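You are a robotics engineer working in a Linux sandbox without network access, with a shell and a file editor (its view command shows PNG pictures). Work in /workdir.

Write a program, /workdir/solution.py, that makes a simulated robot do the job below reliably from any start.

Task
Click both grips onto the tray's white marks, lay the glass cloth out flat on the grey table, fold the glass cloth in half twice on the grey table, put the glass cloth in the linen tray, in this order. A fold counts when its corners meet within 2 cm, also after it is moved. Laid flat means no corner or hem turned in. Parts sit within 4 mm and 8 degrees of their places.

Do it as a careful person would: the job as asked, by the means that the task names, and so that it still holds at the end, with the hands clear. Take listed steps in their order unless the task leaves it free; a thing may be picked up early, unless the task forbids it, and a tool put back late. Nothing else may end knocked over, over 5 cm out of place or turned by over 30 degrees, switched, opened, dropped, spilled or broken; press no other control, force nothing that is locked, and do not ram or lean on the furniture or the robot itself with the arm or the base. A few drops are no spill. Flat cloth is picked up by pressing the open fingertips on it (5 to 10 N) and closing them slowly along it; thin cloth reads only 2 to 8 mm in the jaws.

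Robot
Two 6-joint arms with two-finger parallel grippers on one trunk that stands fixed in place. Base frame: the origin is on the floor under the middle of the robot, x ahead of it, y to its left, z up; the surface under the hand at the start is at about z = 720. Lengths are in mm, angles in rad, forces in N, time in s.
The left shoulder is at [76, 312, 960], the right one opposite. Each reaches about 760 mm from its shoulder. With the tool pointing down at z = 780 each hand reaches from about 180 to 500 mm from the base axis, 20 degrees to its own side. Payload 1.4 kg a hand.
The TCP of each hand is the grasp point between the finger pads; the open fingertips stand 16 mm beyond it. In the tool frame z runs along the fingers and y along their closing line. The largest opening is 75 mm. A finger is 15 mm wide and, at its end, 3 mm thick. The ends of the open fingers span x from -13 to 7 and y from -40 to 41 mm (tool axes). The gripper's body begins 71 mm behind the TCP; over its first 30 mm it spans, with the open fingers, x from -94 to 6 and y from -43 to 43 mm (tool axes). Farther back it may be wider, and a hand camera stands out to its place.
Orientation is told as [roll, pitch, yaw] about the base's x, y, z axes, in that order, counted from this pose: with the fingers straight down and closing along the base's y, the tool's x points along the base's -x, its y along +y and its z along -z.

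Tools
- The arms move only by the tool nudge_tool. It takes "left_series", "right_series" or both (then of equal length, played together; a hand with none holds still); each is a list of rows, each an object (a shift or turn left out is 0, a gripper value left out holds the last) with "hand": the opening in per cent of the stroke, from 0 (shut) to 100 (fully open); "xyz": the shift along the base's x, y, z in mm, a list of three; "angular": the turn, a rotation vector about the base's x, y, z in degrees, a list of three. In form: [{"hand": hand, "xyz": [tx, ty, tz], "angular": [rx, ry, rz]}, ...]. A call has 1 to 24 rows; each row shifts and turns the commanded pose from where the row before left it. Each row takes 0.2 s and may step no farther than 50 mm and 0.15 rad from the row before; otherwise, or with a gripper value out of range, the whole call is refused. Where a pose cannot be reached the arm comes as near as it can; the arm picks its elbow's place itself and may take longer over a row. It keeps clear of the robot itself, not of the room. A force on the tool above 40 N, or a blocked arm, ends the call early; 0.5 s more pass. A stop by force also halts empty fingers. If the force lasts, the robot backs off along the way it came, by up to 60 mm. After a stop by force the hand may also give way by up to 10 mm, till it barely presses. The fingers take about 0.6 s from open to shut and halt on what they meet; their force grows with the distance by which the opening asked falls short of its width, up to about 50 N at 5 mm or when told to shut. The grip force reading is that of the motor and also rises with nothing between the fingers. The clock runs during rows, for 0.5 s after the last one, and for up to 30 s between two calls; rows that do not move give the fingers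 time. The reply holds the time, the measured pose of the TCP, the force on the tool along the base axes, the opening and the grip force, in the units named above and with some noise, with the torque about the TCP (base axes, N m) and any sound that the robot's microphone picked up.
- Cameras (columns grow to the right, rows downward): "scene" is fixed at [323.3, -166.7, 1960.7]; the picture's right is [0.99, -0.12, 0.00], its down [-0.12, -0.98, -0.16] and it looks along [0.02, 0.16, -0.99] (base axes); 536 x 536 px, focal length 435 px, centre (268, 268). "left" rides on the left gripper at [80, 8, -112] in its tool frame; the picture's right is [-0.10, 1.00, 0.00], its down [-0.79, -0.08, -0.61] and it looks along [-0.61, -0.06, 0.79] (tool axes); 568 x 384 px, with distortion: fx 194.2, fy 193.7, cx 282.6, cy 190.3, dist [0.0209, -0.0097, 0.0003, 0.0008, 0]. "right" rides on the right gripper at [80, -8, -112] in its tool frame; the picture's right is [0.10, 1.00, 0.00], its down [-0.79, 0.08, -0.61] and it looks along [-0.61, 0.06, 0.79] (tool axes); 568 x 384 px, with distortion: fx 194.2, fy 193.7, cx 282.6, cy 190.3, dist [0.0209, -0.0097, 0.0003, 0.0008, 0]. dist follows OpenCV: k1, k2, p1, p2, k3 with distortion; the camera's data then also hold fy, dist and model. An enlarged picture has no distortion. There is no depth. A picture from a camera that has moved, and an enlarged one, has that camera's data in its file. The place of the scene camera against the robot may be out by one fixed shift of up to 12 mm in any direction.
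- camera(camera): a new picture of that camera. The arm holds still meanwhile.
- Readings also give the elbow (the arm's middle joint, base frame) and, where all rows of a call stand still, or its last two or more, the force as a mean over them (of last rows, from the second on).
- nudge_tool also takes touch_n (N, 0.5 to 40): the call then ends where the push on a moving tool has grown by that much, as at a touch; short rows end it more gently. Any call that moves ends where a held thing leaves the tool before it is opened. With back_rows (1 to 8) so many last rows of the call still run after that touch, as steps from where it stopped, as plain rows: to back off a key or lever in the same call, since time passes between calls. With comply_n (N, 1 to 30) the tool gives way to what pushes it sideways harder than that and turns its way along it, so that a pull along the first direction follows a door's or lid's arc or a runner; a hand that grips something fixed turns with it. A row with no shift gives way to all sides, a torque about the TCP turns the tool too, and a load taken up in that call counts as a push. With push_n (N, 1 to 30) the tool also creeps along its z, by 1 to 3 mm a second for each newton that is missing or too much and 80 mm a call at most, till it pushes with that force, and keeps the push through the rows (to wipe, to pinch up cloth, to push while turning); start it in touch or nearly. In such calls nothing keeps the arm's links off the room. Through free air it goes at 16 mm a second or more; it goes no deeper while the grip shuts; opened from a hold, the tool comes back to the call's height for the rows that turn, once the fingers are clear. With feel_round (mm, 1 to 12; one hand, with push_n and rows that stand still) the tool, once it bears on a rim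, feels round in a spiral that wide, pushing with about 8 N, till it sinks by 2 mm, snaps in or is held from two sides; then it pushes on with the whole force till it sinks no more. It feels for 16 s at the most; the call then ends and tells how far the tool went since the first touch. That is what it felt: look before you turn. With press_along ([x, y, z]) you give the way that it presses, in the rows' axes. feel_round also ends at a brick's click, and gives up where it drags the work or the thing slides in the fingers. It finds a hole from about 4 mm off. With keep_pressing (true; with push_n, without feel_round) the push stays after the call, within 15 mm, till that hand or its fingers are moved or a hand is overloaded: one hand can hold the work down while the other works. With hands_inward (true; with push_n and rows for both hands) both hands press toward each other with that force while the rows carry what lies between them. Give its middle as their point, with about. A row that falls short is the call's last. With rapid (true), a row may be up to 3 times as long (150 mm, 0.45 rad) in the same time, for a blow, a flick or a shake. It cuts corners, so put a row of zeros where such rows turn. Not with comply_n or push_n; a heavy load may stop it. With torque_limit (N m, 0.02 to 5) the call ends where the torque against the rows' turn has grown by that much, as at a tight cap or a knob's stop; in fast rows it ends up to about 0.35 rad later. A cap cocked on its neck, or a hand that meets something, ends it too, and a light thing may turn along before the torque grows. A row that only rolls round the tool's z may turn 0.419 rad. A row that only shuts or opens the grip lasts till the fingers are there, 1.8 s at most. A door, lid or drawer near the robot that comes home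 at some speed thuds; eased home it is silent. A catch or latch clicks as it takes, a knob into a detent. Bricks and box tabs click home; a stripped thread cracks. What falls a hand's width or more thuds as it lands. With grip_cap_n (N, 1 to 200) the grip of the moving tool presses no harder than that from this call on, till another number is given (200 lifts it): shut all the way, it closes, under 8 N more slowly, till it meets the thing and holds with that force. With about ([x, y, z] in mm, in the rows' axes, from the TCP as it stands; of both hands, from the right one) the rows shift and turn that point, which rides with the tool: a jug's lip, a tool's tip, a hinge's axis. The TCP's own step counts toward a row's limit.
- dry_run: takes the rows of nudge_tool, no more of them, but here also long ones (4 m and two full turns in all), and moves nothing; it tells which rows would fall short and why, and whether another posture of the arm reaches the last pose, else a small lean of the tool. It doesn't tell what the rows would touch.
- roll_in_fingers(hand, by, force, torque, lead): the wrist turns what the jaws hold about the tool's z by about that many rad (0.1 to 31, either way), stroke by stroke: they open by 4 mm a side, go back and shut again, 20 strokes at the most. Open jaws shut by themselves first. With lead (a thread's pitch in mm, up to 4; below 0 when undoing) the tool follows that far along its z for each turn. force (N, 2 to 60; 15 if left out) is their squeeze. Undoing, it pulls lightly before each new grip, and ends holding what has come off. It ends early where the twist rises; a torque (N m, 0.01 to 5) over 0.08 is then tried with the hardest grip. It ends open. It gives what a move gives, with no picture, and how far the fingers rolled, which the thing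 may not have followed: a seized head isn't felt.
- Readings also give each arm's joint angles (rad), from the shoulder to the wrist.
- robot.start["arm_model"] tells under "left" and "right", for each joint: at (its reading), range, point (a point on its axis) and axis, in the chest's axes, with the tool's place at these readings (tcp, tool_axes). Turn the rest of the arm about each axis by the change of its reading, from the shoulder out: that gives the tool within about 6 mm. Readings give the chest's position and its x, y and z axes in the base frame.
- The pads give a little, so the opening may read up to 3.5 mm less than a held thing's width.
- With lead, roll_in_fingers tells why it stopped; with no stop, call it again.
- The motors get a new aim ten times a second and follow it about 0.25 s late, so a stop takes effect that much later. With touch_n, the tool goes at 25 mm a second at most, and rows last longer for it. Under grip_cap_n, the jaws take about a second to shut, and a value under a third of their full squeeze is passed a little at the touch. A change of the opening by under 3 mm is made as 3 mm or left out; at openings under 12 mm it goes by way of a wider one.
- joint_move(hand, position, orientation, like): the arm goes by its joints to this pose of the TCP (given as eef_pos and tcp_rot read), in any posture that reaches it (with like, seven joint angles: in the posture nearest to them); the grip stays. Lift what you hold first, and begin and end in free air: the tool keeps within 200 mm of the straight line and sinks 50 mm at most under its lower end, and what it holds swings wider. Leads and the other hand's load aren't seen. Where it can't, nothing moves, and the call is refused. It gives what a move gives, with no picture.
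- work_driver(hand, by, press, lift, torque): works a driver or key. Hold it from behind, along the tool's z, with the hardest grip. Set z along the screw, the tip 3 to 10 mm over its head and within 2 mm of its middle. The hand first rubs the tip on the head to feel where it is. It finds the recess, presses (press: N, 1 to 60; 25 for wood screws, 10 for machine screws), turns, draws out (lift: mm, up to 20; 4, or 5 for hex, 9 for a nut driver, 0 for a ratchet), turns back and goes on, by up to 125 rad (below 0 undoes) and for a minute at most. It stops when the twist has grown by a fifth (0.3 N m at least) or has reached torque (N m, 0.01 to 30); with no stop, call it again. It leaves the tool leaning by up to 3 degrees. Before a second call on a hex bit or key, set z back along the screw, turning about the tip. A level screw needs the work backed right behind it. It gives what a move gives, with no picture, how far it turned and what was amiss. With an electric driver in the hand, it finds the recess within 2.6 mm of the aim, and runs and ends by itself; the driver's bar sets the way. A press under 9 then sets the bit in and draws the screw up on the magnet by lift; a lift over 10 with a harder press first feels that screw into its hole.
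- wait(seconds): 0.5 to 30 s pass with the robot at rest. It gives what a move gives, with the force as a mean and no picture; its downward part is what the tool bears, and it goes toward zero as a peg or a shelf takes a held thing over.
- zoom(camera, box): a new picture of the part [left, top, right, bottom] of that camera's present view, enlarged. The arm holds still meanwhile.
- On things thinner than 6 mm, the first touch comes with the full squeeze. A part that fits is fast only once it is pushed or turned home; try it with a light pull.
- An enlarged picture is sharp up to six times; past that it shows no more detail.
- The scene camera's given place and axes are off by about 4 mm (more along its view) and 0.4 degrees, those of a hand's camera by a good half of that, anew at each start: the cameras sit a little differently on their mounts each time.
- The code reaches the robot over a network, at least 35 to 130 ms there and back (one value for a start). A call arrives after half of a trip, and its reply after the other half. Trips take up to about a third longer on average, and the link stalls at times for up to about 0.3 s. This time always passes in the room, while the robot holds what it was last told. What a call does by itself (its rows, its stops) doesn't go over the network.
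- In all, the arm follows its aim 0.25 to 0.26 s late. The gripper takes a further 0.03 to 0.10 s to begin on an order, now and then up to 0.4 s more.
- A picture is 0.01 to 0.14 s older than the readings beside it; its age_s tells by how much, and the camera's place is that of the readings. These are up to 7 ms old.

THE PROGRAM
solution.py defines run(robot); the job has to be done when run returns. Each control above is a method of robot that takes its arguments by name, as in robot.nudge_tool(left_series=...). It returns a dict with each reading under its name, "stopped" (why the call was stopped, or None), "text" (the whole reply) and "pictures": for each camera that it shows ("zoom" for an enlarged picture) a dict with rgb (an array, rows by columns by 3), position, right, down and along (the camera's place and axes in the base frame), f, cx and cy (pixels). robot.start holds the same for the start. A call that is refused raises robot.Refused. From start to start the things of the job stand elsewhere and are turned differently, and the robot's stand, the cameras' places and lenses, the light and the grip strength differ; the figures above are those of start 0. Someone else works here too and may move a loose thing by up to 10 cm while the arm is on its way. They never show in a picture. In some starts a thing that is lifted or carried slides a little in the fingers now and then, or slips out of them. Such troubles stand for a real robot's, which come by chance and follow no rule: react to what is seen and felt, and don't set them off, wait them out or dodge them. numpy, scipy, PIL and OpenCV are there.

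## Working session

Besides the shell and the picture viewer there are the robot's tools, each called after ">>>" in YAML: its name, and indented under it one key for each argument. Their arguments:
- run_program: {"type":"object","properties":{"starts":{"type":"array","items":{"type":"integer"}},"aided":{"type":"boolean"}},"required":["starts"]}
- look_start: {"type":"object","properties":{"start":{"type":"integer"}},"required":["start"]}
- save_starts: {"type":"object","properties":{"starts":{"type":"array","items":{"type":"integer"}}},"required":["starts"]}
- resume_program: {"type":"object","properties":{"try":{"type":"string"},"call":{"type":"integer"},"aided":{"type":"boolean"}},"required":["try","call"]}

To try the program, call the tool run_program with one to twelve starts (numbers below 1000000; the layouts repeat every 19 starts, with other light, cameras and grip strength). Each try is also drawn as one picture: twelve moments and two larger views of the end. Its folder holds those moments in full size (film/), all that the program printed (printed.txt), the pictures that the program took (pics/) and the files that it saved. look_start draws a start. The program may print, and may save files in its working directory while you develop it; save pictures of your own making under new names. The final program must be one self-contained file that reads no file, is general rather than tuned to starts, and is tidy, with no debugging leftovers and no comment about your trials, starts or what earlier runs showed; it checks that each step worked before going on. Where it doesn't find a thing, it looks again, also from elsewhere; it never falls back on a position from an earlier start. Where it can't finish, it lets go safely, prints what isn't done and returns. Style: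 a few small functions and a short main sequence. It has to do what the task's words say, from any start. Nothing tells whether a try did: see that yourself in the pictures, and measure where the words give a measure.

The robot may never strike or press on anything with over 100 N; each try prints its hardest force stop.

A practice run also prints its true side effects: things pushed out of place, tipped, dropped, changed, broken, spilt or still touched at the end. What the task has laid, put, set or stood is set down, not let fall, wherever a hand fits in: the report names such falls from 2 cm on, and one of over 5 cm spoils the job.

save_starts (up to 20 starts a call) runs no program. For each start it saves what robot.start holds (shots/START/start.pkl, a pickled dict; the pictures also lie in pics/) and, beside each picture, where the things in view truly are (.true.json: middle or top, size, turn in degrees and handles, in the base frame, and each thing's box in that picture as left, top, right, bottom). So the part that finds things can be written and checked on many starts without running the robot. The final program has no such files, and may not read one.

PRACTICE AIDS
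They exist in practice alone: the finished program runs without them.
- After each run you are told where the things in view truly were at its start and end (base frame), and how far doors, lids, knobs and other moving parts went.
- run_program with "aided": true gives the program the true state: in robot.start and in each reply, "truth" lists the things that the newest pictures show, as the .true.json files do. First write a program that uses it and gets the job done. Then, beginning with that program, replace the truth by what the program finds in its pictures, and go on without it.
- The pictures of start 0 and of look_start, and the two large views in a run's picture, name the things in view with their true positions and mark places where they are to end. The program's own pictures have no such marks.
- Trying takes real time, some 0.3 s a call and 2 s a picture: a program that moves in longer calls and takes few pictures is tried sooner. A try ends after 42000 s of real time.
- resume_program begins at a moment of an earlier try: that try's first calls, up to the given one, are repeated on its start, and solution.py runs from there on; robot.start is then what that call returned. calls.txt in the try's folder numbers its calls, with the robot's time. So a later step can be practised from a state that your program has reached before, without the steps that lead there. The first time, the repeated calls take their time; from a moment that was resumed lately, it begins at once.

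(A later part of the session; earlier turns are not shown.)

```bash
cd /workdir && wc -l src/*.py && cat b.sh
```

```text
   65 src/0_dev.py
  351 src/1_core.py
  140 src/2_vision.py
  266 src/3_tray.py
  106 src/4_see.py
  490 src/5_cloth.py
   71 src/6_main.py
 1489 total
#!/bin/bash
./mk.sh src/1_core.py src/0_dev.py src/2_vision.py src/3_tray.py src/4_see.py src/5_cloth.py "$@"
```

```bash
cd /workdir && cat src/0_dev.py src/1_core.py
```

```text
# DEV-BEGIN
import pickle, time, builtins
LOG = open("log.txt", "a", buffering=1) if __name__ != "__main__" else None
def print(*a, **k):
    builtins.print(*a, **k, file=LOG)
def notes(reply):
    extra = [l for l in reply["text"].split("\n") if not l.startswith(("t:", "left_", "right_", "chest", "left joints allow", "right joints allow", "stops so far", "hardest press"))]
    if extra: print("   note:", reply["t"], [e[:150] for e in extra])

COUNT = [0]
def save(name, image):
    COUNT[0] += 1
    cv2.imwrite(f"d{COUNT[0]:03d}_{name}.png", np.clip(image[:, :, ::-1], 0, 255).astype(np.uint8))

def show_fit(rig, hand, view, points, change, after, fitted, seen, before):
    e = rig.error(hand, rig.joints(hand)); sd = np.sqrt(np.diag(after))
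    print(f"   locate#{COUNT[0] + 1}", hand, "chg", change[:3], np.degrees(change[3:]), "err", e[:3], np.degrees(e[3:]), "sd", sd[:3], np.degrees(sd[3:]), "fit", fitted, "/", seen, "chi", round(change @ np.linalg.solve(before, change), 1))
    im = view.image.copy()
    for q in view.pixels(points)[::3]:
        if 0 <= q[0] < im.shape[1] - 1 and 0 <= q[1] < im.shape[0] - 1: im[int(q[1] + 0.5), int(q[0] + 0.5)] = (255, 0, 0)
    save("loc_" + hand, im)

def show(rig, tag, hands=HANDS):
    for h in hands:
        print(f"{tag} t={rig.now['t']} {h}", rig.pose(h).pos, "lag", rig.read(h).pos - rig.aim[h].pos, np.degrees(turn_between(rig.aim[h].rot, rig.read(h).rot)), "F", np.array(rig.now[h + "_contact_force"]), "w", rig.width(h))

def true_things(rig, name):
    return [x for x in (getattr(rig, "truth", None) or []) if x["name"] == name]

def true_corners(rig):
    for t in true_things(rig, "glass cloth"):
        c = np.array(t["own_corners"])
        print("   TRUE cloth", c.astype(int).tolist(), t["lies_open"], t["top_z"], "01,12,23,30,02,13:", np.array([norm(c[i] - c[j]) for i, j in ((0, 1), (1, 2), (2, 3), (3, 0), (0, 2), (1, 3))]), {k: v for k, v in t.items() if k not in ("name", "centre", "corners", "own_corners", "top_z", "lies_open")})
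        return c

def dump(rig):
    print("STATE", rig.now["t"], repr(dict(state=np.r_[rig.calibration.state, rig.mount["left"], rig.mount["right"]].round(5).tolist())))

def true_grips(rig, tag=""):
    trays = [t for t in true_things(rig, "linen tray") if "centre" in t]
    for g in true_things(rig, "tray grip"):
        if trays and (not tag or g["centre"][2] > 740):
            t = trays[0]; d = np.array(g["centre"]) - t["centre"]
            print("   TRUE grip", tag, "in tray", np.array([d @ heading(t["yaw"] + 90), d @ heading(t["yaw"] + 180)]), g["foot_top_z"], "yaw", wrap(g["yaw"] - t["yaw"], 180), "tilt", g["tilt"], "tray", t["centre"][:2], t["yaw"] + 90)
# DEV-END

# DEV-BEGIN
def restore(rig, state):
    rig.calibration.state = np.array(state[:15]); rig.calibration.spread *= 0.15
    if len(state) > 15: rig.mount = {"left": np.array(state[15:18]), "right": np.array(state[18:21])}
S17 = [-3e-05, -0.00263, 0.00853, -0.06736, -0.00308, 0.07092, -0.0169, 0.00509, -0.02083, -0.02843, 0.01307, 0.01047, -3.3957, -8.29311, -0.1647]
# DEV-END
# DEV-BEGIN
BOX = [150, 60, 420, 240]
def peek(rig, hands, tag=""):
    for h in hands:
        save("peek", rig.robot.zoom(camera=h, box=BOX)["pictures"]["zoom"]["rgb"])
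    if not hands: save("peek", rig.look((450, -100), 420).image)
    for h in list(hands) + ["left"]:
        rig.glance(h); c = true_things(rig, "glass cloth")
        if c: break
    c = np.array(c[0]["own_corners"]) if c else np.zeros((4, 3))
    print("   peek", tag, [rig.pose(h).pos.round().astype(int).tolist() for h in hands], "c0", c[0].astype(int), "0-3", (c[0] - c[3]).astype(int), "1-2", (c[1] - c[2]).astype(int), "0-1", (c[0] - c[1]).astype(int), "3-2", (c[3] - c[2]).astype(int))
# DEV-END
"""Click two grips onto a tray, spread a glass cloth, fold it twice and lay it in the tray.

All places are in the frame of the scene camera's picture. The hand cameras are matched against what
that picture shows, and a running estimate of the arms' joint errors turns such places into commands.
"""
import copy
from collections import namedtuple
from contextlib import suppress
from itertools import product

import cv2
import numpy as np
from scipy import ndimage
from scipy.spatial import cKDTree
from scipy.spatial.transform import Rotation

np.set_printoptions(precision=1, suppress=True, linewidth=170)  # DEV
HANDS = ("left", "right")
UP = np.array([0.0, 0.0, 1.0])
TOOL_DOWN = np.diag([-1.0, 1.0, -1.0])
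TABLE = 720.0
TIP = 16.5  # from the TCP down to where the fingertips touch
STROKE = 75.0
TRUNK = 238.0  # how far ahead an upright wrist has to stay to clear the robot
JOINT_STIFFNESS = np.array([70.0, 70.0, 70.0, 8.7, 8.7, 8.7])  # N m per rad

Pose = namedtuple("Pose", "pos rot")
norm = np.linalg.norm


class Trouble(Exception):
    """A step did not go as planned."""


# ---------------------------------------------------------------- geometry

def unit(vector):
    return np.asarray(vector, float) / (norm(vector) + 1e-12)


def turn(rotation_vector):
    return cv2.Rodrigues(np.asarray(rotation_vector, float))[0]


def turn_between(start, end):
    return Rotation.from_matrix(end @ start.T).as_rotvec()


def heading(degrees):
    return np.array([np.cos(np.radians(degrees)), np.sin(np.radians(degrees)), 0.0])


def bearing(vector):
    return np.degrees(np.arctan2(vector[1], vector[0]))


def wrap(degrees, period=360.0):
    return (degrees + period / 2) % period - period / 2


def at(place, z):
    return np.array([place[0], place[1], z], float)


def raised(pose, height):
    return Pose(pose.pos + height * UP, pose.rot)


def facing(degrees, lean=0.0):
    """The tool with its camera behind it and its fingers leaning toward a bearing; it closes across that."""
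    return turn(np.radians(degrees) * UP) @ turn([0.0, -np.radians(lean), 0.0]) @ TOOL_DOWN


# ---------------------------------------------------------------- the robot

class Arm:
    """Kinematics of one arm."""

    def __init__(self, model, chest):
        self.real = [i for i, axis in enumerate(model["axis"]) if norm(axis) > 0.5]
        self.home = np.array(model["at"])[self.real]
        self.low, self.high = np.array(model["range"])[self.real].T
        self.points = np.array(model["point"])[self.real] + chest
        self.axes = np.array([unit(model["axis"][i]) for i in self.real])
        self.tool = Pose(np.array(model["tcp"]) + chest, np.array(model["tool_axes"]).T)

    def forward(self, joints):
        """The tool's pose, and its shift and turn per rad of each joint."""
        rot, shift, points, axes = np.eye(3), np.zeros(3), [], []
        for axis, point, angle in zip(self.axes, self.points, joints - self.home):
            points.append(rot @ point + shift)
            axes.append(rot @ axis)
            step = turn(axis * angle)
            shift, rot = shift + rot @ (point - step @ point), rot @ step
        pose = Pose(rot @ self.tool.pos + shift, rot @ self.tool.rot)
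        return pose, np.vstack([np.cross(axes, pose.pos - np.array(points)).T, np.array(axes).T])

    def solve(self, pose, margin=0.0):
        """The joint angles that come nearest to a pose, and whether they reach it."""
        low, high = self.low + margin * np.array([1, 1, 5, 1, 1, 1]), self.high - margin
        scale = np.repeat([1.0, 200.0], 3)
        joints = self.home.copy()
        for _ in range(25):
            now, slopes = self.forward(joints)
            miss, slopes = scale * np.r_[pose.pos - now.pos, turn_between(now.rot, pose.rot)], scale[:, None] * slopes
            if norm(miss) < 0.3:
                return joints, True
            step = np.linalg.solve(slopes.T @ slopes + 30 * np.eye(6), slopes.T @ miss)
            joints = np.clip(joints + step * min(1.0, 0.5 / np.abs(step).max()), low, high)
        return joints, False


class Calibration:
    """A Kalman filter for both arms' joint errors and the scene camera's shift."""

    FIRST = np.radians([0.7, 0.7, 1.0, 2.5, 2.0, 2.5])
    DRIFT = np.radians([0.25, 0.25, 0.35, 0.9, 0.6, 0.6])

    def __init__(self):
        self.state = np.zeros(15)
        self.spread = np.diag(np.r_[self.FIRST, self.FIRST, 9.0, 9.0, 1.5] ** 2)
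        self.posture = {}

    @staticmethod
    def effect(hand, slopes):
        blocks = [slopes * (hand == other) for other in HANDS]
        return np.hstack(blocks + [np.eye(6, 3)])

    def error(self, hand, slopes):
        return self.effect(hand, slopes) @ self.state

    def doubt(self, hand, joints, slopes):
        """The covariance of the error at a new posture."""
        share = min(1.0, 0.1 + norm(joints - self.posture.get(hand, joints)))
        self.posture[hand] = joints
        own = np.arange(6) + 6 * HANDS.index(hand)
        self.spread[own, own] += share * self.DRIFT ** 2
        effect = self.effect(hand, slopes)
        return effect @ self.spread @ effect.T

    def learn(self, hand, slopes, change, before, after):
        gain = self.spread @ self.effect(hand, slopes).T @ np.linalg.inv(before)
        self.state += gain @ change
        self.spread -= gain @ (before - after) @ gain.T


class Rig:
    """The robot with its commanded poses, its latest readings and its calibration."""

    def __init__(self, robot):
        self.robot, self.now = robot, robot.start
        if "left_eef_pos" not in self.now:  # DEV
            self.now = robot.wait(seconds=0.5)  # DEV
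        if "scene" not in robot.start["pictures"]:  # DEV
            robot.start["pictures"]["scene"] = robot.camera(camera="scene")["pictures"]["scene"]  # DEV
        self.scene = View(robot.start["pictures"]["scene"])
        self.arms = {h: Arm(robot.start["arm_model"][h], np.array(self.now["chest position"])) for h in HANDS}
        self.aim = {h: self.read(h) for h in HANDS}
        self.trim = {h: np.zeros(6) for h in HANDS}  # what the joints' sag and friction take from a command just now
        self.jolted = set()  # hands whose command is not known well since a stop
        self.mount = {h: np.zeros(3) for h in HANDS}  # how far each camera sits off its given place, in tool axes
        self.clicks = 0
        self.calibration = Calibration()

    def read(self, hand):
        rot = Rotation.from_euler("xyz", self.now[hand + "_tcp_rot"]).as_matrix() @ TOOL_DOWN
        return Pose(np.array(self.now[hand + "_eef_pos"]), rot)

    def joints(self, hand):
        return np.array(self.now[hand + "_joint angles"])[self.arms[hand].real]

    def width(self, hand):
        return self.now[hand + "_grip_width"]

    def error(self, hand, joints):
        return self.calibration.error(hand, self.arms[hand].forward(joints)[1])

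    def pose(self, hand):
        """Where the tool truly is, as far as is known."""
        read, error = self.read(hand), self.error(hand, self.joints(hand))
        return Pose(read.pos + error[:3], turn(error[3:]) @ read.rot)

    def command(self, hand, pose, load=(0.0, 0.0, 0.0)):
        """The command that brings the tool truly to a pose, also where a load (N) acts on its fingertips."""
        arm = self.arms[hand]
        slopes = arm.forward(arm.solve(pose)[0])[1]
        torques = slopes.T @ np.r_[load, np.cross(-TIP * UP, load)] / 1000
        change = self.trim[hand] - self.calibration.error(hand, slopes) - slopes @ (torques / JOINT_STIFFNESS)
        return Pose(pose.pos + change[:3], turn(change[3:]) @ pose.rot)

    def reaches(self, hand, pose, load=(0.0, 0.0, 0.0)):
        goal = self.command(hand, pose, load)
        overhang = 42 * max(0.0, -goal.rot[0, 0]) + 105 * min(goal.rot[0, 2], 0.55)
        beside = abs((goal.pos + goal.rot @ (94, 0, -112))[1]) > 520  # the camera is past the trunk's end
        return (beside or goal.pos[0] - overhang > TRUNK) and self.arms[hand].solve(goal, 0.08)[1]

    def play(self, rows, **options):
        """Send rows; a stop, a slip or a row that falls short is trouble."""
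        for first in range(0, len(next(iter(rows.values()))), 24):
            self.now = self.robot.nudge_tool(**{h + "_series": r[first:first + 24] for h, r in rows.items()}, **options)
            notes(self.now)  # DEV
            self.clicks += any(line.startswith("heard") and ("snap" in line or "click" in line) for line in self.now["text"].splitlines())
            if self.now["stopped"] or "out of reach" in self.now["text"]:
                self.aim.update({h: self.read(h) for h in rows})
                self.jolted.update(rows)
                raise Trouble(self.now["stopped"] or "a place is out of reach")

    def steer(self, paths, step=30.0, openings=(), **options):
        """Play paths of commanded poses, at most step mm a row, with an opening of the jaws for each pose if given."""
        rows = {h: [] for h in paths}
        for index, goals in enumerate(zip(*paths.values())):
            legs = {h: (goal.pos - self.aim[h].pos, turn_between(self.aim[h].rot, goal.rot)) for h, goal in zip(paths, goals)}
            count = int(max(max(norm(shift) / step, norm(spin) / min(0.14, 0.006 * step)) for shift, spin in legs.values())) + 1
            jaws = {"hand": 100 * openings[index] / STROKE} if len(openings) else {}
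            for hand, (shift, spin) in legs.items():
                rows[hand] += [{"xyz": (shift / count).tolist(), "angular": np.degrees(spin / count).tolist(), **jaws}] * count
            self.aim.update(zip(paths, goals))
        self.play(rows, **options)

    def move(self, paths, step=30.0, load=(0.0, 0.0, 0.0), **options):
        """Move hands together through true poses: one pose or a list of them for each."""
        paths = {h: [path] if isinstance(path, Pose) else path for h, path in paths.items()}
        self.steer({h: [self.command(h, pose, load) for pose in path] for h, path in paths.items()}, step, **options)

    def travel(self, goals):
        """Move hands through free air the way that their joints turn, rising or sinking evenly."""
        paths = {}
        for hand, goal in goals.items():
            arm, start = self.arms[hand], self.pose(hand)
            self.trim[hand] = np.zeros(6)
            if hand in self.jolted:
                self.jolted.remove(hand)
                self.aim[hand] = self.read(hand)
            first, last = arm.solve(start)[0], arm.solve(goal)[0]
            between = {share: arm.forward(first + share * (last - first))[0] for share in (0.25, 0.5, 0.75)}
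            paths[hand] = [Pose(at(pose.pos, start.pos[2] + share * (goal.pos - start.pos)[2]), pose.rot) for share, pose in between.items()] + [goal]
        self.move(paths, step=48)

    def settle(self, goals, within=1.0, tries=4):
        """Go to poses in free air and work off what the soft joints fall short of them."""
        self.move(goals, step=15)
        for _ in range(tries):
            misses = {h: np.r_[goal.pos - self.pose(h).pos, turn_between(self.pose(h).rot, goal.rot)] for h, goal in goals.items()}
            if all(norm(miss[:3]) < within and norm(miss[3:]) < 0.009 * within for miss in misses.values()):
                return
            for hand, miss in misses.items():
                self.trim[hand] += 0.9 * miss
            self.move(goals)

    def press(self, goals, force):
        """Bear down on what the tools rest on at these poses, without skidding."""
        self.move(goals, step=7, load=force * UP)

    def rests_at(self, hand, goal, fingers=2):
        """Correct the calibration by a tool that rests at a goal's height, and on two fingers at its slope; gives by how much it was off."""
        joints, pose = self.joints(hand), self.pose(hand)
        slopes = self.arms[hand].forward(joints)[1]
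        before = self.calibration.doubt(hand, joints, slopes)
        felt = np.array([np.r_[UP, 0, 0, 0], np.r_[0, 0, 0, np.cross(pose.rot[:, 1], UP)]])
        miss = np.array([goal.pos[2] - pose.pos[2], goal.rot[2, 1] - pose.rot[2, 1]])
        gain = before @ felt.T @ np.linalg.inv(felt @ before @ felt.T + np.diag([0.4, 0.002 if fingers == 2 else 1.0]) ** 2)
        self.calibration.learn(hand, slopes, gain @ miss, before, before - gain @ felt @ before)
        return miss

    def unload(self, hands):
        """Take the push off the tools, so that they cannot spring forward."""
        with suppress(Trouble):
            self.steer({h: [raised(self.read(h), 2)] for h in hands}, step=20)

    def jaws(self, hands, *openings, **options):
        self.play({h: [{"hand": 100 * mm / STROKE} for mm in openings] for h in hands}, **options)

    def enlarge(self, camera, view, centre, half):
        """An enlarged picture of a square on the table, of which a view shows the whole."""
        corners = view.pixels([at(centre, TABLE) + 1.2 * half * heading(angle) for angle in range(0, 360, 30)])
        size = np.array(view.image.shape[1::-1])
        span = int(min(np.ptp(corners, axis=0).max(), size.min()))
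        left, top = np.clip(corners.mean(0) - span / 2, 0, size - span).astype(int).tolist()
        reply = self.robot.zoom(camera=camera, box=[left, top, left + span, top + span])
        self.truth = reply.get("truth")  # DEV
        return View(reply["pictures"]["zoom"])

    def look(self, centre, half):
        return self.enlarge("scene", self.scene, centre, half)

    def placed(self, hand, view):
        """A picture of a hand's camera, placed where that camera truly is."""
        read = self.read(hand)
        view = view.moved(read.pos, np.r_[read.rot @ self.mount[hand], 0, 0, 0])
        return view.moved(read.pos, self.error(hand, self.joints(hand)))

    def glance(self, hand):
        reply = self.robot.camera(camera=hand)
        self.truth = reply.get("truth")  # DEV
        return self.placed(hand, View(reply["pictures"][hand]))

    def peer(self, hand, centre, half):
        return self.placed(hand, self.enlarge(hand, self.glance(hand), centre, half))

    def sight_fingers(self, hand):
        """Learn how a camera sits on its hand from where it shows the tip of the shut fingers."""
        self.jaws([hand], 0)
        view, pose, steps = self.glance(hand), self.pose(hand), np.arange(-12, 12.1, 0.25)
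        tip, across = pose.pos + pose.rot @ [5.0, 0.0, 15.3], pose.rot[:, 1]
        down = np.cross(unit(tip - view.centre), across)
        light = view.sample(tip + steps[:, None, None] * down + steps[None, :, None] * across).max(-1)
        dark = biggest(light < np.sqrt(np.percentile(light, 2) * np.median(light)))
        top = np.argmax(dark.sum(1) > 8)
        end = dark[top + 6:top + 18]
        print("   fingers", hand, steps[top], (end * steps).sum() / end.sum(), end.sum() / 48)  # DEV
        if abs(steps[top]) < 7 and 3.5 < end.sum() / 48 < 6.5:
            self.mount[hand] -= (steps[top] * down + (end * steps).sum() / end.sum() * across) @ pose.rot

    def locate(self, hand, outline, colour, blur=1.0):
        """Correct the calibration by matching a hand's picture to a known outline; gives the corrected picture."""
        view, pose, joints = self.glance(hand), self.pose(hand), self.joints(hand)
        places, normals = borders(colour(view.image))
        clear = clear_of_fingers(view, pose, self.width(hand), places)
        slopes = self.arms[hand].forward(joints)[1]
        before = self.calibration.doubt(hand, joints, slopes)
        points, tangents = outline(view)
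        change, after, fitted = align(places[clear], normals[clear], lambda change: drawn(view.moved(pose.pos, change), points, tangents), before, blur)
        show_fit(self, hand, view.moved(pose.pos, change), points, change, after, fitted, clear.sum(), before)  # DEV
        if fitted < 60 or change @ np.linalg.solve(before, change) > 45:
            raise Trouble("the hand camera does not see things where they were")
        self.calibration.learn(hand, slopes, change, before, after)
        return view.moved(pose.pos, change)



PARKED = {"left": Pose(np.array([170.0, 520.0, 960.0]), facing(30)), "right": Pose(np.array([130.0, -80.0, 1010.0]), facing(75, 25))}


def park(rig, hands=HANDS):
    """Take hands up and out of the scene camera's way."""
    poses = {h: rig.pose(h) for h in hands}
    with suppress(Trouble):
        rig.move({h: Pose(at(pose.pos, max(pose.pos[2], 830)), pose.rot) for h, pose in poses.items()}, step=40)
    rig.travel({h: PARKED[h] for h in hands})


def let_go(rig, hands):
    """Open hands where they are, and park them."""
    opening = max(40, *(rig.width(h) for h in hands))
    for _ in range(4):
        rig.unload(hands)
        with suppress(Trouble):
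            rig.jaws(hands, opening)
        if min(rig.width(h) for h in hands) > opening - 5:
            break
    park(rig, hands)
```

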